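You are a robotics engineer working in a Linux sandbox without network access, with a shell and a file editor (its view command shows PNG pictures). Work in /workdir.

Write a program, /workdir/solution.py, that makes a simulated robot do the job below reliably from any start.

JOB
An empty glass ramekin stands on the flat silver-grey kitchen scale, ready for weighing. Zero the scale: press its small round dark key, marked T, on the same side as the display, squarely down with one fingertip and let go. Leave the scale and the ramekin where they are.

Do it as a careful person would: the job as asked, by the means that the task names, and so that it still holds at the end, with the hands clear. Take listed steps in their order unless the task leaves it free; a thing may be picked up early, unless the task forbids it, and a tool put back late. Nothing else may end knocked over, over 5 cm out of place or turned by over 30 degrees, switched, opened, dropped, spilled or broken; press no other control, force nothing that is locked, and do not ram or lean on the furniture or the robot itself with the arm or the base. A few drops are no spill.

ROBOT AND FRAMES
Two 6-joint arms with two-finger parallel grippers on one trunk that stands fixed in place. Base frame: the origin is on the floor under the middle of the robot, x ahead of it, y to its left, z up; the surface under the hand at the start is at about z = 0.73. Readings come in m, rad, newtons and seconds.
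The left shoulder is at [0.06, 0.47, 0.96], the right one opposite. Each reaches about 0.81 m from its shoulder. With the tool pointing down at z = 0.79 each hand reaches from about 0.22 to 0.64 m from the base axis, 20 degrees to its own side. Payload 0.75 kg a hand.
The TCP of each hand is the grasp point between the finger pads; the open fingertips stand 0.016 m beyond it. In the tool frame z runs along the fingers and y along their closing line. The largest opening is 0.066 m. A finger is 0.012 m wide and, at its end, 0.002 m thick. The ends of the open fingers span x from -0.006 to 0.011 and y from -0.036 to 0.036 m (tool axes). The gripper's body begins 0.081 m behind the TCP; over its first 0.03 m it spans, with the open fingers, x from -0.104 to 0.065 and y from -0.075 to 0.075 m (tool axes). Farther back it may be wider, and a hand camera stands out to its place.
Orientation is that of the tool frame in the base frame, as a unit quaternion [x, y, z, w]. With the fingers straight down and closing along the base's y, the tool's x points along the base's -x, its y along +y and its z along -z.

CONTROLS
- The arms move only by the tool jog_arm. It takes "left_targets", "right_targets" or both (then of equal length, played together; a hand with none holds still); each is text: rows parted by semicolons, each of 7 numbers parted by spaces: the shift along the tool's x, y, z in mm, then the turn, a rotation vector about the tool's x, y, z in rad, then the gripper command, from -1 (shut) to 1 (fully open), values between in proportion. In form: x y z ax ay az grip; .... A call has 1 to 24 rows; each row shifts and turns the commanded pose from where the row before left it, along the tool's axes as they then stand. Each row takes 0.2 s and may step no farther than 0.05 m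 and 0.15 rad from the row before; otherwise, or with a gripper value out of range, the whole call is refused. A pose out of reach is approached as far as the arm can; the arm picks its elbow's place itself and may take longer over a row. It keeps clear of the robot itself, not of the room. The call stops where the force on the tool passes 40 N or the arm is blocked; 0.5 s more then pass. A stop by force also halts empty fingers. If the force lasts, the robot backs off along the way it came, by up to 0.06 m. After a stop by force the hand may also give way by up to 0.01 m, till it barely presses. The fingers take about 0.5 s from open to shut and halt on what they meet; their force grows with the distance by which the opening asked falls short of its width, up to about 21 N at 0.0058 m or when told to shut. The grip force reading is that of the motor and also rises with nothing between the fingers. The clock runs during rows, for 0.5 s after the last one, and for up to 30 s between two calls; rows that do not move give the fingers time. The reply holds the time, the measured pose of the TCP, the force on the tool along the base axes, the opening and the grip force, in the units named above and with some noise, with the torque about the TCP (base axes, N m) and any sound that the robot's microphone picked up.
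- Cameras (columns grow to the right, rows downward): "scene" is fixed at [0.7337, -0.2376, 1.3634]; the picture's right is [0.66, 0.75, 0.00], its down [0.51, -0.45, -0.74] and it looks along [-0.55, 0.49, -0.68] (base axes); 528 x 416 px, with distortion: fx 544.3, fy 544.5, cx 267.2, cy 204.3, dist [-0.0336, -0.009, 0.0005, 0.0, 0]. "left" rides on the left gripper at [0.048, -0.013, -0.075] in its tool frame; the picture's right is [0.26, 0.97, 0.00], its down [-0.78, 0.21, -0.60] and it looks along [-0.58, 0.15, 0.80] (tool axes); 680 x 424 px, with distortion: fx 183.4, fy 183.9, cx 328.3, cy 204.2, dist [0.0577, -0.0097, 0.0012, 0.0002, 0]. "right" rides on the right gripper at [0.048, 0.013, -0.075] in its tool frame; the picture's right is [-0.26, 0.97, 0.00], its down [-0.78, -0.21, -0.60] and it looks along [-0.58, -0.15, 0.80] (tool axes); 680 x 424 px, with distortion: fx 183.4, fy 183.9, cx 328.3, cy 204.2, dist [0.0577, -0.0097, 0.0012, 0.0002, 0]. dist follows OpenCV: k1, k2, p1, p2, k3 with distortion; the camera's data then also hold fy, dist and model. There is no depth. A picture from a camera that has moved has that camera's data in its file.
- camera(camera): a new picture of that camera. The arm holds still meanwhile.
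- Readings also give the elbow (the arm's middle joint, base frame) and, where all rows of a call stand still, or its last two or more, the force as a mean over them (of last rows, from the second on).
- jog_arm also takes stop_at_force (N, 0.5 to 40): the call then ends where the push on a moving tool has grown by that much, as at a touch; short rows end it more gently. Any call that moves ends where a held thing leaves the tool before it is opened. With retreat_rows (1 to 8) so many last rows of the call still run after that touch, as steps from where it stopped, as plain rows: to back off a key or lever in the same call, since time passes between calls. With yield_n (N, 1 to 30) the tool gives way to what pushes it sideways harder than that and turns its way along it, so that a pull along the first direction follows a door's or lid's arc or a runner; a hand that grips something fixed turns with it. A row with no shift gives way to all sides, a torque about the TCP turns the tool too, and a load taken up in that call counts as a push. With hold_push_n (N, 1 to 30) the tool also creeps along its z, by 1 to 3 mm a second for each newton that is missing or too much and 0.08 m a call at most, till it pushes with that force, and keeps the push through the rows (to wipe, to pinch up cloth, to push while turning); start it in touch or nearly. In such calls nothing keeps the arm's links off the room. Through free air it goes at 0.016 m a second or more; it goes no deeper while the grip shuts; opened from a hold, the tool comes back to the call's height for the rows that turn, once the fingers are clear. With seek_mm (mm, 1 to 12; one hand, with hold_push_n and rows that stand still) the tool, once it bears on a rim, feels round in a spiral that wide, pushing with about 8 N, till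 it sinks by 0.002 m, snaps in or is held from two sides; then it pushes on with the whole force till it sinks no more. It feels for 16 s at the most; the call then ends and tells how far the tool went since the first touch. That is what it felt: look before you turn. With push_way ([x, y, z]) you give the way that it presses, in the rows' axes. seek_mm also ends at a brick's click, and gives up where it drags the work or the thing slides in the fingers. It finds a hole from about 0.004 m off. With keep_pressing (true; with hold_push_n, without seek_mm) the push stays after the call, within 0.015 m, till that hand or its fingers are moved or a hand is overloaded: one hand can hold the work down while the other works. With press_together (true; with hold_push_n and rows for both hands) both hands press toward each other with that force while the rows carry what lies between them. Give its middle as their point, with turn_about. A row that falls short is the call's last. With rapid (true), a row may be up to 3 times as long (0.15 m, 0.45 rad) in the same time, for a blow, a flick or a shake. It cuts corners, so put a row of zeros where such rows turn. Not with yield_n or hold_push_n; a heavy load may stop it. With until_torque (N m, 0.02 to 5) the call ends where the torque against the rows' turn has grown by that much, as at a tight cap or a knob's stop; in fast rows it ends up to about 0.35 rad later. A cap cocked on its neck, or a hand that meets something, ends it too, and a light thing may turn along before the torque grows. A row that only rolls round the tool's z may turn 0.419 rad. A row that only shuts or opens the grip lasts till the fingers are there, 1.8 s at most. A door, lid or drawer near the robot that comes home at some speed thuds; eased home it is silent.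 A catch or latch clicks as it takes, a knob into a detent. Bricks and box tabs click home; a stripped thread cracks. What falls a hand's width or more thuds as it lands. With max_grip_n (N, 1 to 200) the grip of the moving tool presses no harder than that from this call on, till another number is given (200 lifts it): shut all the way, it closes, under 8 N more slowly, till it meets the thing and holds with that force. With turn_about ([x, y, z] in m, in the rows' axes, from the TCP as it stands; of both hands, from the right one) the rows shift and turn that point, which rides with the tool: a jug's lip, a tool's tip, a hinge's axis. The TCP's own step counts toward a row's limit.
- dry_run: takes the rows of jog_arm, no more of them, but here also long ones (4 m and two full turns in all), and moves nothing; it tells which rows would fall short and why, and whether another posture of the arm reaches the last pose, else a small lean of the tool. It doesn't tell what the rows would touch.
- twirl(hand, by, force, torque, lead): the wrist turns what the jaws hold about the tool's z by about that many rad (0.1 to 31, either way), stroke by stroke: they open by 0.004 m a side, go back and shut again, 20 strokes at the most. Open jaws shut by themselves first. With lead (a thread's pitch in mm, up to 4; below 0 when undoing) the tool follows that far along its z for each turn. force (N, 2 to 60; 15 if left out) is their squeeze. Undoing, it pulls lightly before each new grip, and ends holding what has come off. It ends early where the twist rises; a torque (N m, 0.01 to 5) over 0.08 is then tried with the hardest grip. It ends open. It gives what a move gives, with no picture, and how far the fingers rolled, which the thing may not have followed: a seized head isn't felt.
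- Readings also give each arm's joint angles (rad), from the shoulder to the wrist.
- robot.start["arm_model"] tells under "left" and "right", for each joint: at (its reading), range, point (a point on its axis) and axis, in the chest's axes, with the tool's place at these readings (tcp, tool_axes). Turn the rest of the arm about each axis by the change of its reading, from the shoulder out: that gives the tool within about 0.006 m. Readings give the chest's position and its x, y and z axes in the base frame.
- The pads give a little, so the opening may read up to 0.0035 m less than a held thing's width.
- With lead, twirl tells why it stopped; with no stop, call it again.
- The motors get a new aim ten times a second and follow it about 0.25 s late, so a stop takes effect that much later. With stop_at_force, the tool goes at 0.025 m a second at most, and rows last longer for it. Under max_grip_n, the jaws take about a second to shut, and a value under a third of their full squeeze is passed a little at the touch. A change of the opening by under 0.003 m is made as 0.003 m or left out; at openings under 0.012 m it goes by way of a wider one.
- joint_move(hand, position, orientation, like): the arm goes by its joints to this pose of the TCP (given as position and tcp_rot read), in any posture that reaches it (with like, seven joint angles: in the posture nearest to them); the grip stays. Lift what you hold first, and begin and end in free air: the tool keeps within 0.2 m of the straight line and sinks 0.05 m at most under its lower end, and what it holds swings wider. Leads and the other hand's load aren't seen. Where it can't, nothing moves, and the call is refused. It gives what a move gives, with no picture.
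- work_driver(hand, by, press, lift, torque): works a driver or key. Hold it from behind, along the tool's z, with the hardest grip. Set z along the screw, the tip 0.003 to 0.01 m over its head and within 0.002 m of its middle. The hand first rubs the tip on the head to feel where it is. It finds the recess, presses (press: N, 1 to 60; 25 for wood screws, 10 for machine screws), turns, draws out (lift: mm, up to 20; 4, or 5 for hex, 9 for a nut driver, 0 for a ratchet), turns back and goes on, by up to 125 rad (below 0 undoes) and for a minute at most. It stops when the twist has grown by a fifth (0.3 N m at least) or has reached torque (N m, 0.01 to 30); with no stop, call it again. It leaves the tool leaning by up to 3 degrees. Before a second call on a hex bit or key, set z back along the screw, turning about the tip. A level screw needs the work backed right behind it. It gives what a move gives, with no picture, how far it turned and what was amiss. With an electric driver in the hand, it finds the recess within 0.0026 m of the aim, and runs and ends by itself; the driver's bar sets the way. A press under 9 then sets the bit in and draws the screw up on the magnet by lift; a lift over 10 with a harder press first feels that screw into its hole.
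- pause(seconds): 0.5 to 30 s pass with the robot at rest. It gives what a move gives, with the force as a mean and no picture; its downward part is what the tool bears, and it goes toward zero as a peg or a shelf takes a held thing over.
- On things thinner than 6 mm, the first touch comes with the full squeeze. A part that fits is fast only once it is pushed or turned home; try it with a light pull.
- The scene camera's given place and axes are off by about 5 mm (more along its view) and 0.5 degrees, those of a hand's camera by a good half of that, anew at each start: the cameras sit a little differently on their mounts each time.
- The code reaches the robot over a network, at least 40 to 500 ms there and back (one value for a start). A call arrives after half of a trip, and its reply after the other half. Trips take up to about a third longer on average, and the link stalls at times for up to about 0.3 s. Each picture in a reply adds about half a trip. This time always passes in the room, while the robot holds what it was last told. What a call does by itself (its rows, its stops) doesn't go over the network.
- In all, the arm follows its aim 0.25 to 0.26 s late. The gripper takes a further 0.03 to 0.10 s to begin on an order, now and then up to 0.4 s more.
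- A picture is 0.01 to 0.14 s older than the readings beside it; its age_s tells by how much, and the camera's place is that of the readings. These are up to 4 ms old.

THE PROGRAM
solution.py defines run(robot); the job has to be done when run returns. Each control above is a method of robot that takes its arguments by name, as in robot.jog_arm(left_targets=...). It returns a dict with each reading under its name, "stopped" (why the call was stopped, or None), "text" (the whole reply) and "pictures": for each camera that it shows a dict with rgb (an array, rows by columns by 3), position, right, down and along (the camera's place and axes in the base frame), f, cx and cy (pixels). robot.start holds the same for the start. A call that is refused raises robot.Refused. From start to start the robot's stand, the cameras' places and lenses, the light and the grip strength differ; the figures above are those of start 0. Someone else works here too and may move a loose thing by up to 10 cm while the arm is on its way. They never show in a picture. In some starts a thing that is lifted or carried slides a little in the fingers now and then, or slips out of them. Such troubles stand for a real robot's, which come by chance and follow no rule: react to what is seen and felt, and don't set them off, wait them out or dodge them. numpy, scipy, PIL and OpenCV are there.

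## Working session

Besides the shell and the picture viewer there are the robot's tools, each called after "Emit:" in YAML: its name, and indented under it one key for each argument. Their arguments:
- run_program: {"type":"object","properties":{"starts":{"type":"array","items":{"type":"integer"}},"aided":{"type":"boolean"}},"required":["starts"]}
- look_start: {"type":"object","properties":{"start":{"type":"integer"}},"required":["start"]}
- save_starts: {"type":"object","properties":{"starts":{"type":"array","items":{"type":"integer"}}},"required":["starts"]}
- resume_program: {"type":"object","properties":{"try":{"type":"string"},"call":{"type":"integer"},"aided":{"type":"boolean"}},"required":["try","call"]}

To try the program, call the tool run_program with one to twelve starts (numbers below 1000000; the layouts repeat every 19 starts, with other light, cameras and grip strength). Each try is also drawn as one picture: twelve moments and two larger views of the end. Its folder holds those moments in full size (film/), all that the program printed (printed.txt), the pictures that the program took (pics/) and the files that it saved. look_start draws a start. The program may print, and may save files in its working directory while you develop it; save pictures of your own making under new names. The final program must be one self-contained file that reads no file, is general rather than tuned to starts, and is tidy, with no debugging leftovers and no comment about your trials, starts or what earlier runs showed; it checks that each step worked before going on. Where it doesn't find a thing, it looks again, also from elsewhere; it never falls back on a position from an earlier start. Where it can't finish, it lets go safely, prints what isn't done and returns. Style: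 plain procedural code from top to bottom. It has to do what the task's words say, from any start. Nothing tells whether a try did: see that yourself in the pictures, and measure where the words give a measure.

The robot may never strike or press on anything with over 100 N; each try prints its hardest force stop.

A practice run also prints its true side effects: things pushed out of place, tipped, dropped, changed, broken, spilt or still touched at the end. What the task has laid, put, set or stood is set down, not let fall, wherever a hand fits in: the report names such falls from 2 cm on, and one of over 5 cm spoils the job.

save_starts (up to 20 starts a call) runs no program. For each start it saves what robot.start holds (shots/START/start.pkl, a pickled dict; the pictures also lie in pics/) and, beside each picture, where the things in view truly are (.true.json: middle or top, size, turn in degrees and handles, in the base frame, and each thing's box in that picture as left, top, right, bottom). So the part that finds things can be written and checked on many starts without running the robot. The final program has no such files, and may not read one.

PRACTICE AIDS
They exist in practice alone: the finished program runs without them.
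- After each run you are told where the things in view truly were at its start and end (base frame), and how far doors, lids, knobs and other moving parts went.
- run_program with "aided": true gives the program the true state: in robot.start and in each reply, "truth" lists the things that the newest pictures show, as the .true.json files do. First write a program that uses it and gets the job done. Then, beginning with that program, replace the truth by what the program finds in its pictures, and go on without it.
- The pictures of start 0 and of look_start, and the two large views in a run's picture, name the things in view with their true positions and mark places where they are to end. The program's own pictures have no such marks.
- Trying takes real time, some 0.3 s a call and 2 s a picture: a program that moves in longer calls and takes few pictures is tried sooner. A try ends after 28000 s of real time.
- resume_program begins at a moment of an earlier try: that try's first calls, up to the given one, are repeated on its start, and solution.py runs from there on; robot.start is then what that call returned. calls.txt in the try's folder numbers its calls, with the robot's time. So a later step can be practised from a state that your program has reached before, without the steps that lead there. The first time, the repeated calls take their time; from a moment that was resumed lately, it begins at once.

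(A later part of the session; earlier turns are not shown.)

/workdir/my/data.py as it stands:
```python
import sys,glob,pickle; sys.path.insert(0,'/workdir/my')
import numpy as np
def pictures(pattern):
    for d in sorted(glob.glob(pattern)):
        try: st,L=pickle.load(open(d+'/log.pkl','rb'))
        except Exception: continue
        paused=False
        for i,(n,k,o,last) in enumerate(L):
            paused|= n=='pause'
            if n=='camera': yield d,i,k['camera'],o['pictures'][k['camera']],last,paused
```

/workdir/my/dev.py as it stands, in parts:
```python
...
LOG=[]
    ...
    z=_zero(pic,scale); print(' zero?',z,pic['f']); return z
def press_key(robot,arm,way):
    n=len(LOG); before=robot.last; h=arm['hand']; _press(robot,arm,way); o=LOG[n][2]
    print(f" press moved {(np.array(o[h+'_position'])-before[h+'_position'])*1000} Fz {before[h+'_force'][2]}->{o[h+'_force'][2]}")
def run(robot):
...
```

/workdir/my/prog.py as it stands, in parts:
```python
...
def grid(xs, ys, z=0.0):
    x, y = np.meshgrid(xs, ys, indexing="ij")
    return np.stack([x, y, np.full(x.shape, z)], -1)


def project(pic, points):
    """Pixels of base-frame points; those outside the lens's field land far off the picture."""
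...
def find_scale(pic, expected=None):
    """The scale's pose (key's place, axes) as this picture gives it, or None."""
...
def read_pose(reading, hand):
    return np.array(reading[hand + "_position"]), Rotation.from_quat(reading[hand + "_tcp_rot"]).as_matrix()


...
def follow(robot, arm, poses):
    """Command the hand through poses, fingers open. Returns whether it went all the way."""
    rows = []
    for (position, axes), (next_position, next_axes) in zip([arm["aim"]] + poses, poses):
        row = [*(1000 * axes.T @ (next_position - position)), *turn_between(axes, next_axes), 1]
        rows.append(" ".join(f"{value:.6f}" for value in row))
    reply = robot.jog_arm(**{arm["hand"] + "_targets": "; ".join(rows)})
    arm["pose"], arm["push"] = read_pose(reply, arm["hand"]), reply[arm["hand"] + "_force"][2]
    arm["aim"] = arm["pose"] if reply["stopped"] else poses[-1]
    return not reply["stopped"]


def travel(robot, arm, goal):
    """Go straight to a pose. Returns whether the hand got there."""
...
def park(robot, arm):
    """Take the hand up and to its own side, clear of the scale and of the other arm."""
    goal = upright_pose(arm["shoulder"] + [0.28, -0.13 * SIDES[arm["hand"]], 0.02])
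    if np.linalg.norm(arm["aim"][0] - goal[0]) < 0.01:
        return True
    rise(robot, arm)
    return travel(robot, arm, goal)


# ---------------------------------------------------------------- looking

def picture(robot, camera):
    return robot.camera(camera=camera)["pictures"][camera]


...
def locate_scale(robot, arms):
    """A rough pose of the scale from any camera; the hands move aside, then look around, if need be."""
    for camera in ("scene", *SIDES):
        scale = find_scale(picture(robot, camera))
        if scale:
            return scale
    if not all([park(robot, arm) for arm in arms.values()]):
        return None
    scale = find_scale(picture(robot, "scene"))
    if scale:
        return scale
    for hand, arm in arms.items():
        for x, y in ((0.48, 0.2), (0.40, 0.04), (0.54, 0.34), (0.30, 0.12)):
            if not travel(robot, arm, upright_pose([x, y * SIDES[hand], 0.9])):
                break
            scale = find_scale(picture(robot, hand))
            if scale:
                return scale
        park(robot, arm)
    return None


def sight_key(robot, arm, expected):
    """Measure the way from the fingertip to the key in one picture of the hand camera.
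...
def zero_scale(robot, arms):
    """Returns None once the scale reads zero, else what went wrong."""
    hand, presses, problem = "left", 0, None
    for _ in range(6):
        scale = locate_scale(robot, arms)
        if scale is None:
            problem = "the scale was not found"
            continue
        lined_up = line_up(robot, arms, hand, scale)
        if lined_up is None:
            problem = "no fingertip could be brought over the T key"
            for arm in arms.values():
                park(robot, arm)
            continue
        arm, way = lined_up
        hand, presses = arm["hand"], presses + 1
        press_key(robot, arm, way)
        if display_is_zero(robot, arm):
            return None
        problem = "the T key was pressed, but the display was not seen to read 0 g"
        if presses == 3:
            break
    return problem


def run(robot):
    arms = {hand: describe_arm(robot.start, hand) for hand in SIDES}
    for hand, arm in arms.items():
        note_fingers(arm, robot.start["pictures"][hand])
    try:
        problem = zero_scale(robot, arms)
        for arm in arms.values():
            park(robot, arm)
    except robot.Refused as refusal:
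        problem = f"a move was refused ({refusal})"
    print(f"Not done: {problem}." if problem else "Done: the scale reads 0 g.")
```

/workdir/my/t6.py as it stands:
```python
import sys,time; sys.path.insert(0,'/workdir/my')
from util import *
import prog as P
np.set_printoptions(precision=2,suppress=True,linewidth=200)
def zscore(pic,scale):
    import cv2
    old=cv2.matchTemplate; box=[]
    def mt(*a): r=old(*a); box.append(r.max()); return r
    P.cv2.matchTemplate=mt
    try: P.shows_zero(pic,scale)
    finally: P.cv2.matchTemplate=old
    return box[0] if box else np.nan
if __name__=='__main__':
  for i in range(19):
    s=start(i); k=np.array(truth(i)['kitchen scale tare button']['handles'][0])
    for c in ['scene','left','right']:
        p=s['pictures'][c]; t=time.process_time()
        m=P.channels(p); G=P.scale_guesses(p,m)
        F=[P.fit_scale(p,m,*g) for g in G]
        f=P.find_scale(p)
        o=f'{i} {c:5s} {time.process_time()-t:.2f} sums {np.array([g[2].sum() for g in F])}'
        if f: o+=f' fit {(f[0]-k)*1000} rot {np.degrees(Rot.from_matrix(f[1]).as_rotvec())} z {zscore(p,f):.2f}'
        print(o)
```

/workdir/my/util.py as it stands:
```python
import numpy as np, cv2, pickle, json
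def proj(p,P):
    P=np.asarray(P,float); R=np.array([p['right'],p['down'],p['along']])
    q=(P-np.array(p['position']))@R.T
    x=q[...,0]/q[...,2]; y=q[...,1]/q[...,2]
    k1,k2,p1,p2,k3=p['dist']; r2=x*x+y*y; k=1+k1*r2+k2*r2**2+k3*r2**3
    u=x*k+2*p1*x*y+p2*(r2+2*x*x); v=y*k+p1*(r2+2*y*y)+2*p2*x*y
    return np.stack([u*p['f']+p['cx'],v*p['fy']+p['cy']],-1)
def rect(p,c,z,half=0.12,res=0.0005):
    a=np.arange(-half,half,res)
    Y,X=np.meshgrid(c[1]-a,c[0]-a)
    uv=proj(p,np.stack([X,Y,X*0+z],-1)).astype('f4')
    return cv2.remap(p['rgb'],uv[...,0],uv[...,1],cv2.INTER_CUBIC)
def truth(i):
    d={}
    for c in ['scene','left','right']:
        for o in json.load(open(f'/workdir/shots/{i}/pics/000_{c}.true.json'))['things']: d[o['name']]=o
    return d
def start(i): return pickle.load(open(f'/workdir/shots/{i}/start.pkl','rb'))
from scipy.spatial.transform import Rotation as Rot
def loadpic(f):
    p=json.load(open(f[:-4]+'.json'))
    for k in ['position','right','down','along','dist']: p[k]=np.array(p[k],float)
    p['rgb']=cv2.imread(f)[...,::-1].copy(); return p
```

```bash
cd /workdir/my && cat > t7.py <<'E'
import sys
from data import *
from t6 import *
tiles=[]
for d,i,c,p,last,paused in pictures(sys.argv[1]):
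    f=P.find_scale(p)
    if f is None: print(d,i,c,'none'); continue
    z=zscore(p,f)
    print(d[-12:],i,c,paused,round(float(z),2))
    if paused:
        x0,x1,y0,y1=P.DISPLAY
        w=P.grid(np.arange(0.02,-0.02,-0.0005),np.arange(0.095,-0.02,-0.0005),-0.003)
        uv=P.project(p,f[0]+w@f[1].T).astype('f4')
        t=cv2.remap(p['rgb'],uv[...,0],uv[...,1],cv2.INTER_CUBIC); cv2.putText(t,f'{d.split("_")[-1]} {z:.2f}',(2,10),0,0.35,(255,0,0)); tiles.append(t)
while len(tiles)%4: tiles.append(tiles[0]*0)
cv2.imwrite('a.png',np.vstack([np.hstack(tiles[i:i+4]) for i in range(0,len(tiles),4)])[...,::-1])
E
python t7.py '/workdir/runs/00[56]*'
```

```text
s/005_start0 0 scene False 0.2
s/005_start0 3 left False 0.19
s/005_start0 5 left False 0.18
s/005_start0 7 left False 0.19
s/005_start0 9 left False 0.2
s/005_start0 11 left False 0.19
s/005_start0 13 left False 0.18
s/005_start0 15 left False 0.19
s/005_start0 19 left True 0.94
s/005_start1 0 scene False 0.19
s/005_start1 3 left False 0.2
s/005_start1 5 left False 0.2
s/005_start1 7 left False 0.2
s/005_start1 9 left False 0.21
s/005_start1 11 left False 0.2
s/005_start1 13 left False 0.2
s/005_start1 15 left False 0.19
s/005_start1 17 left False 0.2
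s/005_start1 19 left False 0.2
s/005_start1 21 left False 0.19
s/005_start1 23 left False 0.21
s/005_start1 25 left False 0.2
s/005_start1 27 left False 0.2
s/005_start1 29 left False 0.2
s/005_start1 31 left False 0.2
s/005_start1 33 left False 0.2
s/005_start1 36 scene False 0.2
s/005_start1 38 left False 0.21
s/005_start1 40 left False 0.2
s/005_start1 42 left False 0.2
s/005_start1 44 left False 0.2
s/005_start1 46 left False 0.2
s/005_start1 48 left False 0.19
s/005_start1 50 left False 0.21
s/005_start1 52 left False 0.2
s/005_start1 54 left False 0.2
s/005_start1 56 left False 0.2
s/005_start1 58 left False 0.2
s/005_start1 62 left True 0.2
s/005_start1 63 scene True 0.2
s/005_start1 66 left True 0.2
s/005_start1 67 scene True 0.2
s/005_start1 70 left True 0.19
s/005_start1 71 scene True 0.2
s/005_start1 72 scene True 0.2
s/005_start1 74 left True 0.2
s/005_start1 76 left True 0.2
s/005_start1 78 left True 0.2
s/005_start1 80 left True 0.21
s/005_start1 82 left True 0.2
s/005_start1 84 left True 0.2
s/005_start1 86 left True 0.2
s/005_start1 88 left True 0.2
s/005_start1 90 left True 0.21
s/005_start1 92 left True 0.19
s/005_start1 94 left True 0.2
s/005_start1 96 left True 0.19
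s/005_start1 98 left True 0.2
s/005_start1 100 left True 0.2
s/005_start1 102 left True 0.21
s/005_start1 104 left True 0.19
s/005_start1 107 scene True 0.19
s/005_start1 109 left True 0.21
s/005_start1 111 left True 0.2
s/005_start1 113 left True 0.2
s/005_start1 115 left True 0.2
s/005_start1 117 left True 0.19
s/005_start1 119 left True 0.2
s/005_start1 121 left True 0.2
s/005_start1 123 left True 0.2
s/005_start1 125 left True 0.2
s/005_start1 127 left True 0.19
s/005_start1 129 left True 0.19
s/005_start1 131 left True 0.2
s/005_start1 133 left True 0.2
s/005_start1 135 left True 0.19
s/005_start1 137 left True 0.19
s/005_start1 139 left True 0.19
s/005_start1 142 scene True 0.2
s/005_start1 144 left True 0.2
s/005_start1 146 left True 0.21
s/005_start1 148 left True 0.21
s/005_start1 150 left True 0.21
s/005_start1 152 left True 0.2
s/005_start1 154 left True 0.19
s/005_start1 156 left True 0.21
s/005_start1 158 left True 0.21
s/005_start1 160 left True 0.2
s/005_start1 162 left True 0.21
s/005_start1 164 left True 0.2
s/005_start1 166 left True 0.2
s/005_start1 168 left True 0.2
s/005_start1 170 left True 0.2
s/005_start1 172 left True 0.21
s/005_start1 174 left True 0.2
s/005_start1 178 scene True 0.19
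s/005_start1 180 left True 0.2
s/005_start1 182 left True 0.2
s/005_start1 184 left True 0.19
s/005_start1 186 left True 0.19
s/005_start1 188 left True 0.2
s/005_start1 190 left True 0.2
s/005_start1 192 left True 0.2
s/005_start1 194 left True 0.19
s/005_start1 196 left True 0.19
s/005_start1 198 left True 0.21
s/005_start1 200 left True 0.19
s/005_start1 202 left True 0.2
s/005_start1 204 left True 0.19
s/005_start1 206 left True 0.2
s/005_start1 208 left True 0.19
s/005_start1 210 left True 0.2
s/005_start2 0 scene False 0.19
s/005_start2 3 left False 0.19
s/005_start2 5 left False 0.19
s/005_start2 7 left False 0.19
s/005_start2 9 left False 0.18
s/005_start2 11 left False 0.18
s/005_start2 13 left False 0.19
s/005_start2 15 left False 0.18
s/005_start2 17 left False 0.18
s/005_start2 19 left False 0.18
s/005_start2 21 left False 0.2
s/005_start2 23 left False 0.19
s/005_start2 25 left False 0.19
s/005_start2 27 left False 0.18
s/005_start2 29 left False 0.19
s/005_start2 31 left False 0.19
s/005_start2 33 left False 0.19
s/005_start2 37 scene False 0.2
s/005_start2 39 left False 0.18
s/005_start2 41 left False 0.2
s/005_start2 43 left False 0.19
s/005_start2 45 left False 0.18
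s/005_start2 47 left False 0.19
s/005_start2 49 left False 0.19
s/005_start2 51 left False 0.19
s/005_start2 53 left False 0.2
s/005_start2 55 left False 0.2
s/005_start2 57 left False 0.19
s/005_start2 59 left False 0.19
s/005_start2 61 left False 0.19
s/005_start2 63 left False 0.18
s/005_start2 65 left False 0.18
s/005_start2 67 left False 0.18
s/005_start2 69 left False 0.18
s/005_start2 73 scene False 0.2
s/005_start2 75 left False 0.18
s/005_start2 77 left False 0.19
s/005_start2 79 left False 0.18
s/005_start2 81 left False 0.19
s/005_start2 83 left False 0.19
s/005_start2 85 left False 0.19
s/005_start2 87 left False 0.2
s/005_start2 89 left False 0.19
s/005_start2 91 left False 0.19
s/005_start2 93 left False 0.19
s/005_start2 95 left False 0.19
s/005_start2 97 left False 0.19
s/005_start2 99 left False 0.18
s/005_start2 101 left False 0.18
s/005_start2 103 left False 0.19
s/005_start2 105 left False 0.18
s/005_start2 109 scene False 0.19
s/005_start2 111 left False 0.19
s/005_start2 113 left False 0.18
s/005_start2 115 left False 0.18
s/005_start2 117 left False 0.2
s/005_start2 119 left False 0.18
s/005_start2 121 left False 0.19
s/005_start2 123 left False 0.19
s/005_start2 125 left False 0.19
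s/005_start2 127 left False 0.19
s/005_start2 129 left False 0.19
s/005_start2 131 left False 0.19
s/005_start2 133 left False 0.19
s/005_start2 135 left False 0.19
s/005_start2 137 left False 0.2
s/005_start2 139 left False 0.19
s/005_start2 141 left False 0.19
s/005_start2 145 scene False 0.19
s/005_start2 147 left False 0.19
s/005_start2 149 left False 0.19
s/005_start2 151 left False 0.18
s/005_start2 153 left False 0.19
s/005_start2 155 left False 0.19
s/005_start2 157 left False 0.18
s/005_start2 159 left False 0.18
s/005_start2 161 left False 0.19
s/005_start2 163 left False 0.19
s/005_start2 165 left False 0.19
s/005_start2 167 left False 0.18
s/005_start2 169 left False 0.19
s/005_start2 171 left False 0.19
s/005_start2 173 left False 0.19
s/005_start2 175 left False 0.19
s/005_start2 177 left False 0.19
s/005_start2 181 scene False 0.2
s/005_start2 183 left False 0.19
s/005_start2 185 left False 0.19
s/005_start2 187 left False 0.18
s/005_start2 189 left False 0.18
s/005_start2 191 left False 0.18
s/005_start2 193 left False 0.18
s/005_start2 195 left False 0.18
s/005_start2 197 left False 0.19
s/005_start2 199 left False 0.19
s/005_start2 201 left False 0.2
s/005_start2 203 left False 0.18
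s/005_start2 205 left False 0.18
s/005_start2 207 left False 0.19
s/005_start2 209 left False 0.19
s/005_start2 211 left False 0.18
s/005_start2 213 left False 0.18
s/006_start1 0 scene False 0.19
s/006_start1 3 left False 0.2
s/006_start1 5 left False 0.2
s/006_start1 7 left False 0.2
s/006_start1 9 left False 0.21
s/006_start1 11 left False 0.2
s/006_start1 15 left True 0.94
s/006_start2 0 scene False 0.19
s/006_start2 3 left False 0.2
s/006_start2 5 left False 0.19
s/006_start2 7 left False 0.2
s/006_start2 9 left False 0.19
s/006_start2 11 left False 0.19
s/006_start2 13 left False 0.18
s/006_start2 17 left True 0.95
s/006_start3 0 scene False 0.23
s/006_start3 3 left False 0.18
s/006_start3 5 left False 0.19
s/006_start3 7 left False 0.18
s/006_start3 9 left False 0.18
s/006_start3 11 left False 0.18
s/006_start3 15 left True 0.94
s/006_start4 0 scene False 0.25
s/006_start4 3 left False 0.2
s/006_start4 5 left False 0.2
s/006_start4 7 left False 0.2
s/006_start4 9 left False 0.19
s/006_start4 11 left False 0.2
s/006_start4 15 left True 0.94
s/006_start5 0 scene False 0.21
s/006_start5 3 left False 0.19
s/006_start5 5 left False 0.19
s/006_start5 7 left False 0.18
s/006_start5 9 left False 0.18
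s/006_start5 13 left True 0.95
s/006_start6 0 scene False 0.2
s/006_start6 3 left False 0.2
s/006_start6 5 left False 0.19
s/006_start6 7 left False 0.19
s/006_start6 9 left False 0.19
s/006_start6 11 left False 0.18
s/006_start6 15 left True 0.93
```

```bash
cd /workdir && python - <<'E'
s=open('my/prog.py').read()
s=s.replace('''    reply = robot.jog_arm(**{arm["hand"] + "_targets": "; ".join(rows)})
''','''    try:
        reply = robot.jog_arm(**{arm["hand"] + "_targets": "; ".join(rows)})
    except robot.Refused:
        return False
''')
s=s.replace('''    try:
        problem = zero_scale(robot, arms)
        for arm in arms.values():
            park(robot, arm)
    except robot.Refused as refusal:
        problem = f"a move was refused ({refusal})"
    print(''','''    problem = zero_scale(robot, arms)
    if not park_both(robot, arms):
        problem = problem or "the scale reads 0 g, but a hand did not get back to its rest"
    print(''')
s=s.replace('''    return travel(robot, arm, goal)


# ---------------------------------------------------------------- looking''','''    return travel(robot, arm, goal)


def park_both(robot, arms):
    return all([park(robot, arm) for arm in arms.values()])


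# ---------------------------------------------------------------- looking''')
s=s.replace('''    if not all([park(robot, arm) for arm in arms.values()]):
        return None''','''    if not park_both(robot, arms):
        return None''')
s=s.replace('''            for arm in arms.values():
                park(robot, arm)
            continue''','''            park_both(robot, arms)
            continue''')
open('my/prog.py','w').write(s)
d=open('my/dev.py').read()
d=d.replace('''def press_key(robot,arm,way):
    n=len(LOG); before=robot.last; h=arm['hand']; _press(robot,arm,way); o=LOG[n][2]
''','''_rise=rise; PEEK=[]
def rise(robot,arm):
    if PEEK:
        PEEK.clear(); print(' bottom:',end=''); sight_key(robot,arm,None)
    _rise(robot,arm)
def press_key(robot,arm,way):
    PEEK.append(1)
    n=len(LOG); before=robot.last; h=arm['hand']; _press(robot,arm,way); o=LOG[n][2]
''')
open('my/dev.py','w').write(d)
E
cat my/prog.py my/dev.py > solution.py; python -c "import solution"
```

```text
(no output)
```

Emit:
run_program:
  starts: [7,8,9,10,11,12,13,14,15,16,17,18]

```text
start 7: the program ran to its end; ended at 22 s after 18 calls; force stops 0; side effects: none; picture: runs/007_start7/film.png
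truly, at the start (base frame, m): kitchen scale tare button middle [0.494, -0.005, 0.749], slid to -0.0 (shut 0.0, open 0.002); glass ramekin middle [0.598, 0.05, 0.767], turned -90.0 degrees; kitchen scale middle [0.58, 0.05, 0.738], turned -90.0 degrees
truly, at the end (base frame, m): kitchen scale tare button middle [0.494, -0.005, 0.749], slid to -0.0 (shut 0.0, open 0.002); glass ramekin middle [0.598, 0.05, 0.767], turned -90.0 degrees; kitchen scale middle [0.58, 0.05, 0.738], turned -90.0 degrees
truly, parts that move: kitchen scale tare button slides from 0 (shut) to 2 (open) mm: -0 at the start, -0 to 2 on the way, -0 at the end; dial turns from 0 (shut) to 355 (open) degrees: 0 at the start, 0 to 0 on the way, 0 at the end
 5.2 l way[  5.2   1.1 -94.9] K[494.   -2.8 750.1] rot[ 1.2 -0.3  2.2] lean 10.1 drop 11.6
 6.6 l way[  0.1  -0.6 -93.3] K[494.4  -3.1 750.4] rot[ 1.1 -0.1  2.2] lean 10.0 drop 11.7
 8.2 l way[  0.1  -1.  -47.3] K[495.   -3.9 749.2] rot[ 2.  -0.2  2.2] lean 9.7 drop 11.2
 9.9 l way[ -0.4   1.  -21. ] K[495.3  -3.3 749.6] rot[1.6 0.2 2.1] lean 9.7 drop 11.3
 11.5 l way[ 1.2 -0.1 -9.2] K[495.4  -2.8 749.8] rot[ 1.3 -0.4  2.2] lean 8.2 drop 9.6
 bottom: LOST
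 press moved [  2.9  -3.2 -11.5] Fz 4.0->8.3
 zero? True 183.4
Done: the scale reads 0 g.

start 8: the program ran to its end; ended at 32 s after 20 calls; force stops 0; side effects: none; picture: runs/007_start8/film.png
truly, at the start (base frame, m): kitchen scale tare button middle [0.444, -0.005, 0.749], slid to -0.0 (shut 0.0, open 0.002); glass ramekin middle [0.548, 0.05, 0.767], turned -90.0 degrees; kitchen scale middle [0.53, 0.05, 0.738], turned -90.0 degrees; sponge middle [0.68, -0.29, 0.746]
truly, at the end (base frame, m): kitchen scale tare button middle [0.444, -0.005, 0.749], slid to -0.0 (shut 0.0, open 0.002); glass ramekin middle [0.548, 0.05, 0.767], turned -90.0 degrees; sponge middle [0.68, -0.29, 0.746]; kitchen scale middle [0.53, 0.05, 0.738], turned -90.0 degrees; buttercream tub lid middle [0.7, 0.425, 0.772], turned -150.0 degrees; buttercream tub middle [0.7, 0.425, 0.751], turned -150.0 degrees; index card middle [0.68, -0.45, 0.73], turned -86.0 degrees
truly, parts that move: kitchen scale tare button slides from 0 (shut) to 2 (open) mm: -0 at the start, -0 to 2 on the way, -0 at the end; dial turns from 0 (shut) to 355 (open) degrees: 0 at the start, 0 to 0 on the way, 0 at the end
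 5.7 l way[ -4.9  -1.2 -91.5] K[445.1  -6.7 750.4] rot[-0.9  0.5  3. ] lean 2.5 drop 2.9
 8.1 l way[ -3.2  -0.7 -91.4] K[444.8  -6.8 750.1] rot[-0.8  0.4  3. ] lean 2.2 drop 2.5
 10.7 l way[  0.9  -0.4 -46.9] K[444.6  -5.9 749.6] rot[-0.4 -0.1  3.1] lean 0.6 drop -0.0
 13.2 l way[  0.4   2.3 -23.5] K[444.9  -5.  749.7] rot[-0.6  0.   3.1] lean 0.5 drop -0.1
 15.7 l way[ 2.7  0.2 -7.4] K[444.9  -4.7 749.8] rot[-0.9 -0.6  3.2] lean 1.7 drop -2.0
 18.2 l way[ 1.4  0.8 -5.5] K[445.1  -4.8 749.8] rot[-0.8 -0.5  3.3] lean 1.6 drop -1.9
 bottom: LOST
 press moved [ 1.8 -0.6 -7.9] Fz 2.3->10.2
 zero? True 183.4
Done: the scale reads 0 g.

start 9: the program ran to its end; ended at 23 s after 18 calls; force stops 0; side effects: none; picture: runs/007_start9/film.png
truly, at the start (base frame, m): kitchen scale tare button middle [0.394, 0.045, 0.749], slid to -0.0 (shut 0.0, open 0.002); glass ramekin middle [0.498, 0.1, 0.767], turned -90.0 degrees; kitchen scale middle [0.48, 0.1, 0.738], turned -90.0 degrees; buttercream tub lid middle [0.65, 0.475, 0.772], turned -150.0 degrees; buttercream tub middle [0.65, 0.475, 0.751], turned -150.0 degrees; side plate middle [0.72, 0.24, 0.739], turned -90.0 degrees; sponge middle [0.63, -0.24, 0.746]; sugar pearl pot middle [0.788, 0.392, 0.749], turned -90.0 degrees
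truly, at the end (base frame, m): kitchen scale tare button middle [0.394, 0.045, 0.749], slid to -0.0 (shut 0.0, open 0.002); glass ramekin middle [0.498, 0.1, 0.767], turned -90.0 degrees; kitchen scale middle [0.48, 0.1, 0.738], turned -90.0 degrees; sponge middle [0.63, -0.24, 0.746]; index card middle [0.63, -0.4, 0.73], turned -86.0 degrees; buttercream tub lid middle [0.65, 0.475, 0.772], turned -150.0 degrees; buttercream tub middle [0.65, 0.475, 0.751], turned -150.0 degrees
truly, parts that move: kitchen scale tare button slides from 0 (shut) to 2 (open) mm: -0 at the start, -0 to 2 on the way, -0 at the end; dial turns from 0 (shut) to 355 (open) degrees: 0 at the start, 0 to 0 on the way, 0 at the end
 6.2 l way[  9.   -2.4 -92.9] K[397.3  52.1 748. ] rot[2.3 0.8 0.1] lean 4.0 drop 4.5
 7.7 l way[  2.3  -1.6 -90.9] K[397.6  52.2 748.7] rot[2.3 0.9 0.2] lean 2.6 drop 3.1
 9.5 l way[ -1.2  -1.4 -43.2] K[397.5  52.5 748. ] rot[2.8 0.7 0.1] lean 1.0 drop 1.2
 11.1 l way[ -1.3  -0.6 -17.6] K[398.1  53.4 748.5] rot[2.6 0.7 0.2] lean 0.5 drop 0.5
 12.8 l way[ -1.3   1.2 -14.4] K[398.4  53.2 748.3] rot[2.6 0.6 0.2] lean 0.9 drop 1.0
 bottom: LOST
 press moved [  0.1  -0.1 -16.4] Fz 5.1->15.0
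 zero? True 183.4
Done: the scale reads 0 g.

start 10: the program ran to its end; ended at 27 s after 20 calls; force stops 0; side effects: none; picture: runs/007_start10/film.png
truly, at the start (base frame, m): kitchen scale tare button middle [0.494, -0.005, 0.749], slid to -0.0 (shut 0.0, open 0.002); glass ramekin middle [0.598, 0.05, 0.767], turned -90.0 degrees; kitchen scale middle [0.58, 0.05, 0.738], turned -90.0 degrees; sponge middle [0.73, -0.29, 0.746]
truly, at the end (base frame, m): kitchen scale tare button middle [0.494, -0.005, 0.749], slid to -0.0 (shut 0.0, open 0.002); glass ramekin middle [0.598, 0.05, 0.767], turned -90.0 degrees; kitchen scale middle [0.58, 0.05, 0.738], turned -90.0 degrees
truly, parts that move: kitchen scale tare button slides from 0 (shut) to 2 (open) mm: -0 at the start, -0 to 2 on the way, -0 at the end; dial turns from 0 (shut) to 355 (open) degrees: 0 at the start, 0 to 0 on the way, 0 at the end
 5.3 l way[ -9.8   2.6 -94.4] K[495.1   0.9 749.9] rot[0.2 2.2 2.2] lean 12.2 drop 14.4
 7.2 l way[  0.4  -3.3 -81.2] K[495.4   0.9 750. ] rot[0.4 2.5 2.3] lean 10.1 drop 11.8
 9.2 l way[ -2.6   1.4 -55.4] K[495.3   0.3 748.8] rot[0.8 1.9 2.3] lean 10.7 drop 12.4
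 11.2 l way[  2.2   0.5 -22.8] K[496.2   0.7 749.3] rot[1.  2.6 2.4] lean 9.8 drop 11.4
 13.1 l way[ 2.6  0.4 -9.3] K[496.2   0.8 749.3] rot[0.8 2.1 2.5] lean 9.0 drop 10.4
 15.1 l way[  0.2   2.  -10. ] K[496.3   0.7 749.1] rot[0.7 1.8 2.5] lean 9.5 drop 10.9
 bottom: LOST
 press moved [  1.5   0.2 -12.2] Fz 4.0->11.2
 zero? True 183.4
Done: the scale reads 0 g.

start 11: the program ran to its end; ended at 25 s after 18 calls; force stops 0; side effects: none; picture: runs/007_start11/film.png
truly, at the start (base frame, m): kitchen scale tare button middle [0.444, -0.005, 0.749], slid to -0.0 (shut 0.0, open 0.002); glass ramekin middle [0.548, 0.05, 0.767], turned -90.0 degrees; kitchen scale middle [0.53, 0.05, 0.738], turned -90.0 degrees; sponge middle [0.68, -0.29, 0.746]
truly, at the end (base frame, m): kitchen scale tare button middle [0.444, -0.005, 0.749], slid to -0.0 (shut 0.0, open 0.002); glass ramekin middle [0.548, 0.05, 0.767], turned -90.0 degrees; sponge middle [0.68, -0.29, 0.746]; kitchen scale middle [0.53, 0.05, 0.738], turned -90.0 degrees; buttercream tub lid middle [0.7, 0.425, 0.772], turned -150.0 degrees; buttercream tub middle [0.7, 0.425, 0.751], turned -150.0 degrees; index card middle [0.68, -0.45, 0.73], turned -86.0 degrees
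truly, parts that move: kitchen scale tare button slides from 0 (shut) to 2 (open) mm: -0 at the start, -0 to 2 on the way, -0 at the end; dial turns from 0 (shut) to 355 (open) degrees: 0 at the start, 0 to 0 on the way, 0 at the end
 5.7 l way[ 14.   -5.  -95.8] K[441.5  -3.2 749.5] rot[-0.9  0.7  1.5] lean 2.0 drop 2.1
 7.5 l way[  2.    0.2 -93.3] K[442.   -3.  751.2] rot[-1.4  1.   1.4] lean 1.9 drop 2.2
 9.6 l way[  2.2   0.  -41.7] K[443.4  -2.9 750.3] rot[-0.7  0.9  1.6] lean 0.6 drop 0.7
 11.6 l way[ -0.1   1.6 -21.8] K[444.3  -2.1 750.4] rot[-1.   1.4  1.6] lean 1.2 drop 1.3
 13.6 l way[ -0.7   0.8 -11.3] K[444.5  -2.1 750.5] rot[-1.   0.9  1.7] lean 0.8 drop 0.8
 bottom: LOST
 press moved [  0.5  -0.2 -12.9] Fz 4.2->13.6
 zero? True 183.4
Done: the scale reads 0 g.

start 12: the program ran to its end; ended at 23 s after 20 calls; force stops 0; side effects: none; picture: runs/007_start12/film.png
truly, at the start (base frame, m): kitchen scale tare button middle [0.494, -0.005, 0.749], slid to -0.0 (shut 0.0, open 0.002); glass ramekin middle [0.598, 0.05, 0.767], turned -90.0 degrees; kitchen scale middle [0.58, 0.05, 0.738], turned -90.0 degrees; sponge middle [0.73, -0.29, 0.746]
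truly, at the end (base frame, m): kitchen scale tare button middle [0.494, -0.005, 0.749], slid to -0.0 (shut 0.0, open 0.002); glass ramekin middle [0.598, 0.05, 0.767], turned -90.0 degrees; kitchen scale middle [0.58, 0.05, 0.738], turned -90.0 degrees
truly, parts that move: kitchen scale tare button slides from 0 (shut) to 2 (open) mm: -0 at the start, -0 to 2 on the way, -0 at the end; dial turns from 0 (shut) to 355 (open) degrees: 0 at the start, 0 to 0 on the way, 0 at the end
 5.1 l way[ 11.1   9.7 -95.8] K[496.3  -2.  747.8] rot[1.6 0.4 0.7] lean 11.7 drop 13.5
 6.5 l way[  3.    1.4 -93.4] K[496.3  -1.7 747.4] rot[1.5 0.3 0.6] lean 10.5 drop 12.2
 8.2 l way[  0.8  -0.5 -41.7] K[496.6  -1.6 748. ] rot[1.8 0.2 0.6] lean 9.0 drop 10.5
 9.9 l way[ -0.9   0.1 -19.8] K[497.   -1.3 747.9] rot[2.  0.9 0.5] lean 9.7 drop 11.4
 11.4 l way[ -2.    1.7 -15.6] K[496.9  -0.9 747.2] rot[2.  0.3 0.5] lean 9.7 drop 11.2
 13.0 l way[-0.2 -0.4 -7.6] K[496.9  -0.6 747.9] rot[ 1.6 -0.   0.5] lean 8.1 drop 9.4
 bottom: LOST
 press moved [ 0.   0.  -9.7] Fz 2.6->10.8
 zero? True 183.4
Done: the scale reads 0 g.

start 13: the program ran to its end; ended at 24 s after 18 calls; force stops 0; side effects: none; picture: runs/007_start13/film.png
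truly, at the start (base frame, m): kitchen scale tare button middle [0.444, -0.005, 0.749], slid to -0.0 (shut 0.0, open 0.002); glass ramekin middle [0.548, 0.05, 0.767], turned -90.0 degrees; kitchen scale middle [0.53, 0.05, 0.738], turned -90.0 degrees; sponge middle [0.68, -0.29, 0.746]
truly, at the end (base frame, m): kitchen scale tare button middle [0.444, -0.005, 0.749], slid to -0.0 (shut 0.0, open 0.002); glass ramekin middle [0.548, 0.05, 0.767], turned -90.0 degrees; sponge middle [0.68, -0.29, 0.746]; kitchen scale middle [0.53, 0.05, 0.738], turned -90.0 degrees; buttercream tub lid middle [0.7, 0.425, 0.772], turned -150.0 degrees; buttercream tub middle [0.7, 0.425, 0.751], turned -150.0 degrees; index card middle [0.68, -0.45, 0.73], turned -86.0 degrees
truly, parts that move: kitchen scale tare button slides from 0 (shut) to 2 (open) mm: -0 at the start, -0 to 2 on the way, -0 at the end; dial turns from 0 (shut) to 355 (open) degrees: 0 at the start, 0 to 0 on the way, 0 at the end
 5.2 l way[ 11.2   0.8 -92.4] K[443.1  -6.8 750. ] rot[0.1 0.3 0.7] lean 2.3 drop 2.8
 6.9 l way[  0.1  -1.  -93.8] K[443.3  -6.6 750.2] rot[-0.   0.5  0.6] lean 2.7 drop 3.2
 8.8 l way[ -1.7   1.3 -47. ] K[443.1  -6.4 749.8] rot[0.4 0.  0.6] lean 1.5 drop 1.7
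 10.6 l way[ -0.    0.1 -21.2] K[443.1  -5.8 749.7] rot[0.3 0.  0.6] lean 0.4 drop 0.5
 12.5 l way[  0.3   0.  -11.1] K[443.3  -5.9 749.9] rot[ 0.2 -0.4  0.6] lean 0.1 drop -0.1
 bottom: LOST
 press moved [  0.9  -0.3 -13.2] Fz 5.9->14.5
 zero? True 183.4
Done: the scale reads 0 g.

start 14: the program ran to its end; ended at 22 s after 18 calls; force stops 0; side effects: none; picture: runs/007_start14/film.png
truly, at the start (base frame, m): kitchen scale tare button middle [0.494, -0.005, 0.749], slid to -0.0 (shut 0.0, open 0.002); glass ramekin middle [0.598, 0.05, 0.767], turned -90.0 degrees; kitchen scale middle [0.58, 0.05, 0.738], turned -90.0 degrees; sponge middle [0.73, -0.29, 0.746]
truly, at the end (base frame, m): kitchen scale tare button middle [0.494, -0.005, 0.749], slid to -0.0 (shut 0.0, open 0.002); glass ramekin middle [0.598, 0.05, 0.767], turned -90.0 degrees; kitchen scale middle [0.58, 0.05, 0.738], turned -90.0 degrees
truly, parts that move: kitchen scale tare button slides from 0 (shut) to 2 (open) mm: -0 at the start, -0 to 2 on the way, -0 at the end; dial turns from 0 (shut) to 355 (open) degrees: 0 at the start, 0 to 0 on the way, 0 at the end
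 5.1 l way[-10.5 -10.  -91.6] K[492.6 -10.9 752.1] rot[ 0.8 -1.9 -2. ] lean 9.9 drop 11.1
 6.7 l way[  1.1  -3.5 -78.8] K[491.7 -11.9 752.3] rot[ 0.9 -2.4 -2.1] lean 9.3 drop 10.9
 8.3 l way[ -2.3   0.4 -52.2] K[490.8 -11.9 751.4] rot[ 1.  -3.  -2.2] lean 9.5 drop 11.0
 10.0 l way[ -0.7   0.3 -23.7] K[490.9 -11.8 750.7] rot[ 1.3 -3.  -2.3] lean 8.7 drop 10.0
 11.6 l way[  0.    0.9 -12.5] K[490.9 -11.5 751.4] rot[ 0.9 -3.2 -2.3] lean 8.3 drop 9.6
 bottom: LOST
 press moved [  1.   -1.6 -15.9] Fz 4.3->10.5
 zero? True 183.4
Done: the scale reads 0 g.

start 15: the program ran to its end; ended at 20 s after 18 calls; force stops 0; side effects: none; picture: runs/007_start15/film.png
truly, at the start (base frame, m): kitchen scale tare button middle [0.444, -0.005, 0.749], slid to -0.0 (shut 0.0, open 0.002); glass ramekin middle [0.548, 0.05, 0.767], turned -90.0 degrees; kitchen scale middle [0.53, 0.05, 0.738], turned -90.0 degrees; buttercream tub lid middle [0.7, 0.425, 0.772], turned -150.0 degrees; side plate middle [0.77, 0.19, 0.739], turned -90.0 degrees; buttercream tub middle [0.7, 0.425, 0.751], turned -150.0 degrees
truly, at the end (base frame, m): kitchen scale tare button middle [0.444, -0.005, 0.749], slid to -0.0 (shut 0.0, open 0.002); glass ramekin middle [0.548, 0.05, 0.767], turned -90.0 degrees; sponge middle [0.68, -0.29, 0.746]; kitchen scale middle [0.53, 0.05, 0.738], turned -90.0 degrees; buttercream tub lid middle [0.7, 0.425, 0.772], turned -150.0 degrees; buttercream tub middle [0.7, 0.425, 0.751], turned -150.0 degrees; index card middle [0.68, -0.45, 0.73], turned -86.0 degrees
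truly, parts that move: kitchen scale tare button slides from 0 (shut) to 2 (open) mm: -0 at the start, -0 to 2 on the way, -0 at the end; dial turns from 0 (shut) to 355 (open) degrees: 0 at the start, 0 to 0 on the way, 0 at the end
 4.9 l way[  6.2  -6.8 -91.9] K[442.6  -3.8 751.1] rot[-1.7  1.9  2.3] lean 3.4 drop 3.0
 6.2 l way[  0.7  -0.9 -92.7] K[442.6  -3.7 752. ] rot[-1.9  2.1  2.2] lean 2.2 drop 2.6
 7.7 l way[  1.1  -1.2 -43.4] K[442.9  -3.5 751.1] rot[-1.5  1.5  2.4] lean 0.2 drop 0.1
 9.1 l way[  0.1   1.  -18.8] K[443.3  -2.9 751.6] rot[-1.6  1.7  2.5] lean 0.4 drop 0.5
 10.6 l way[ -0.9   2.1 -14.7] K[443.6  -3.1 751.3] rot[-1.6  1.8  2.5] lean 0.8 drop 1.0
 bottom: LOST
 press moved [  0.6   0.5 -16.5] Fz 4.6->11.5
 zero? True 183.4
Done: the scale reads 0 g.

start 16: the program ran to its end; ended at 27 s after 18 calls; force stops 0; side effects: none; picture: runs/007_start16/film.png
truly, at the start (base frame, m): kitchen scale tare button middle [0.494, -0.005, 0.749], slid to -0.0 (shut 0.0, open 0.002); glass ramekin middle [0.598, 0.05, 0.767], turned -90.0 degrees; kitchen scale middle [0.58, 0.05, 0.738], turned -90.0 degrees; sponge middle [0.73, -0.29, 0.746]; index card middle [0.73, -0.45, 0.73], turned -86.0 degrees
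truly, at the end (base frame, m): kitchen scale tare button middle [0.494, -0.005, 0.749], slid to -0.0 (shut 0.0, open 0.002); glass ramekin middle [0.598, 0.05, 0.767], turned -90.0 degrees; kitchen scale middle [0.58, 0.05, 0.738], turned -90.0 degrees
truly, parts that move: kitchen scale tare button slides from 0 (shut) to 2 (open) mm: -0 at the start, -0 to 2 on the way, -0 at the end; dial turns from 0 (shut) to 355 (open) degrees: 0 at the start, 0 to 0 on the way, 0 at the end
 5.5 l way[ -2.1  -7.8 -92.9] K[492.3  -7.8 748.9] rot[ 2.6 -1.5 -2.9] lean 10.6 drop 11.5
 7.5 l way[ -0.6  -2.2 -93.7] K[492.2  -8.4 748.8] rot[ 2.7 -1.9 -2.9] lean 10.5 drop 12.3
 9.8 l way[  0.1   1.3 -42.9] K[491.6  -8.3 748.2] rot[ 3.  -2.4 -3. ] lean 9.2 drop 10.6
 12.1 l way[  0.   2. -24.] K[491.7  -7.6 748.2] rot[ 2.9 -2.4 -3.2] lean 9.1 drop 10.5
 14.3 l way[ 1.9  0.2 -8.6] K[492.2  -7.5 748.4] rot[ 2.7 -2.8 -3.2] lean 7.5 drop 8.6
 bottom: LOST
 press moved [  2.3  -0.9 -11.4] Fz 5.1->11.9
 zero? True 183.4
Done: the scale reads 0 g.

start 17: the program ran to its end; ended at 20 s after 18 calls; force stops 0; side effects: none; picture: runs/007_start17/film.png
truly, at the start (base frame, m): kitchen scale tare button middle [0.444, -0.005, 0.749], slid to -0.0 (shut 0.0, open 0.002); glass ramekin middle [0.548, 0.05, 0.767], turned -90.0 degrees; kitchen scale middle [0.53, 0.05, 0.738], turned -90.0 degrees; sponge middle [0.68, -0.29, 0.746]
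truly, at the end (base frame, m): kitchen scale tare button middle [0.444, -0.005, 0.749], slid to -0.0 (shut 0.0, open 0.002); sponge middle [0.68, -0.29, 0.746]; glass ramekin middle [0.548, 0.05, 0.767], turned -90.0 degrees; kitchen scale middle [0.53, 0.05, 0.738], turned -90.0 degrees; buttercream tub lid middle [0.7, 0.425, 0.772], turned -150.0 degrees; buttercream tub middle [0.7, 0.425, 0.751], turned -150.0 degrees; index card middle [0.68, -0.45, 0.73], turned -86.0 degrees
truly, parts that move: kitchen scale tare button slides from 0 (shut) to 2 (open) mm: -0 at the start, -0 to 2 on the way, -0 at the end; dial turns from 0 (shut) to 355 (open) degrees: 0 at the start, 0 to 0 on the way, 0 at the end
 4.6 l way[ 10.1  12.1 -90.9] K[443.7  -5.8 753.9] rot[-0.7  1.6  1.8] lean 4.3 drop 5.0
 5.9 l way[  1.2   0.8 -93. ] K[443.9  -4.6 751.5] rot[-0.6  1.2  1.7] lean 2.5 drop 2.9
 7.4 l way[ -0.    1.1 -50.9] K[444.4  -5.5 750.2] rot[-0.1  0.8  1.8] lean 1.6 drop 1.5
 8.9 l way[ -1.    1.3 -22.8] K[443.8  -3.3 747.9] rot[0.2 1.1 1.8] lean 1.0 drop 0.8
 10.3 l way[  0.4  -0.4 -10.1] K[444.2  -3.2 749.2] rot[-0.1  0.6  1.9] lean 0.9 drop -0.7
 bottom: LOST
 press moved [  1.9  -2.  -10.6] Fz 1.9->13.1
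 zero? True 183.4
Done: the scale reads 0 g.

start 18: the program ran to its end; ended at 21 s after 18 calls; force stops 0; side effects: none; picture: runs/007_start18/film.png
truly, at the start (base frame, m): kitchen scale tare button middle [0.444, -0.005, 0.749], slid to -0.0 (shut 0.0, open 0.002); glass ramekin middle [0.548, 0.05, 0.767], turned -90.0 degrees; kitchen scale middle [0.53, 0.05, 0.738], turned -90.0 degrees; sponge middle [0.68, -0.29, 0.746]; buttercream tub lid middle [0.7, 0.425, 0.772], turned -150.0 degrees; side plate middle [0.77, 0.19, 0.739], turned -90.0 degrees; buttercream tub middle [0.7, 0.425, 0.751], turned -150.0 degrees; index card middle [0.68, -0.45, 0.73], turned -86.0 degrees
truly, at the end (base frame, m): kitchen scale tare button middle [0.444, -0.005, 0.749], slid to -0.0 (shut 0.0, open 0.002); glass ramekin middle [0.548, 0.05, 0.767], turned -90.0 degrees; sponge middle [0.68, -0.29, 0.746]; kitchen scale middle [0.53, 0.05, 0.738], turned -90.0 degrees; buttercream tub lid middle [0.7, 0.425, 0.772], turned -150.0 degrees; buttercream tub middle [0.7, 0.425, 0.751], turned -150.0 degrees; index card middle [0.68, -0.45, 0.73], turned -86.0 degrees
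truly, parts that move: kitchen scale tare button slides from 0 (shut) to 2 (open) mm: -0 at the start, -0 to 2 on the way, -0 at the end; dial turns from 0 (shut) to 355 (open) degrees: 0 at the start, 0 to 0 on the way, 0 at the end
 4.7 l way[ -5.9  -8.8 -92.3] K[439.9   5.1 750.1] rot[-1.9  3.6  3.2] lean 5.3 drop 4.2
 6.2 l way[ -1.4  -2.2 -90.9] K[437.9   4.7 751.3] rot[-2.   2.7  3. ] lean 1.2 drop 1.5
 7.8 l way[  2.2  -0.6 -43.8] K[442.2   5.  751.2] rot[-1.5  3.5  3.4] lean 0.9 drop 1.0
 9.3 l way[  2.4   2.2 -19.8] K[443.9   5.9 751.8] rot[-1.9  4.6  3.7] lean 2.0 drop 2.0
 10.9 l way[ 1.5 -1.5 -9.1] K[444.5   5.5 752.3] rot[-2.   4.1  3.8] lean 0.8 drop 0.6
 bottom: LOST
 press moved [  4.1  -4.2 -12.4] Fz 3.2->7.8
 zero? True 183.4
Done: the scale reads 0 g.
```

```bash
cd /workdir/my && cat > t8.py <<'E'
import sys,glob,pickle,cv2
sys.path.insert(0,'/workdir/my')
import numpy as np, prog as P
tiles=[]
for d in sorted(glob.glob(sys.argv[1]),key=lambda d:int(d.split('start')[-1])):
    st,L=pickle.load(open(d+'/log.pkl','rb'))
    ip=[i for i,l in enumerate(L) if l[0]=='pause'][0]
    cams=[l for l in L[:ip] if l[0]=='camera'][-2:]
    row=[]
    for n,k,o,last in cams:
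        h=k['camera']; p=o['pictures'][h]; pos,ax=P.read_pose(last,h)
        if not row:
            f=P.find_scale(p); c=P.project(p,f[0]).astype(int)
        t=cv2.resize(p['rgb'][c[1]-25:c[1]+55,c[0]-40:c[0]+40],None,fx=3,fy=3,interpolation=cv2.INTER_CUBIC)
        cv2.putText(t,d.split('_')[-1],(2,14),0,0.5,(255,0,0)); row.append(t)
    tiles.append(np.hstack(row))
while len(tiles)%3: tiles.append(tiles[0]*0)
cv2.imwrite('a.png',np.vstack([np.hstack(tiles[i:i+3]) for i in range(0,len(tiles),3)])[...,::-1])
E
python t8.py '/workdir/runs/007*'
```

```text
(no output)
```

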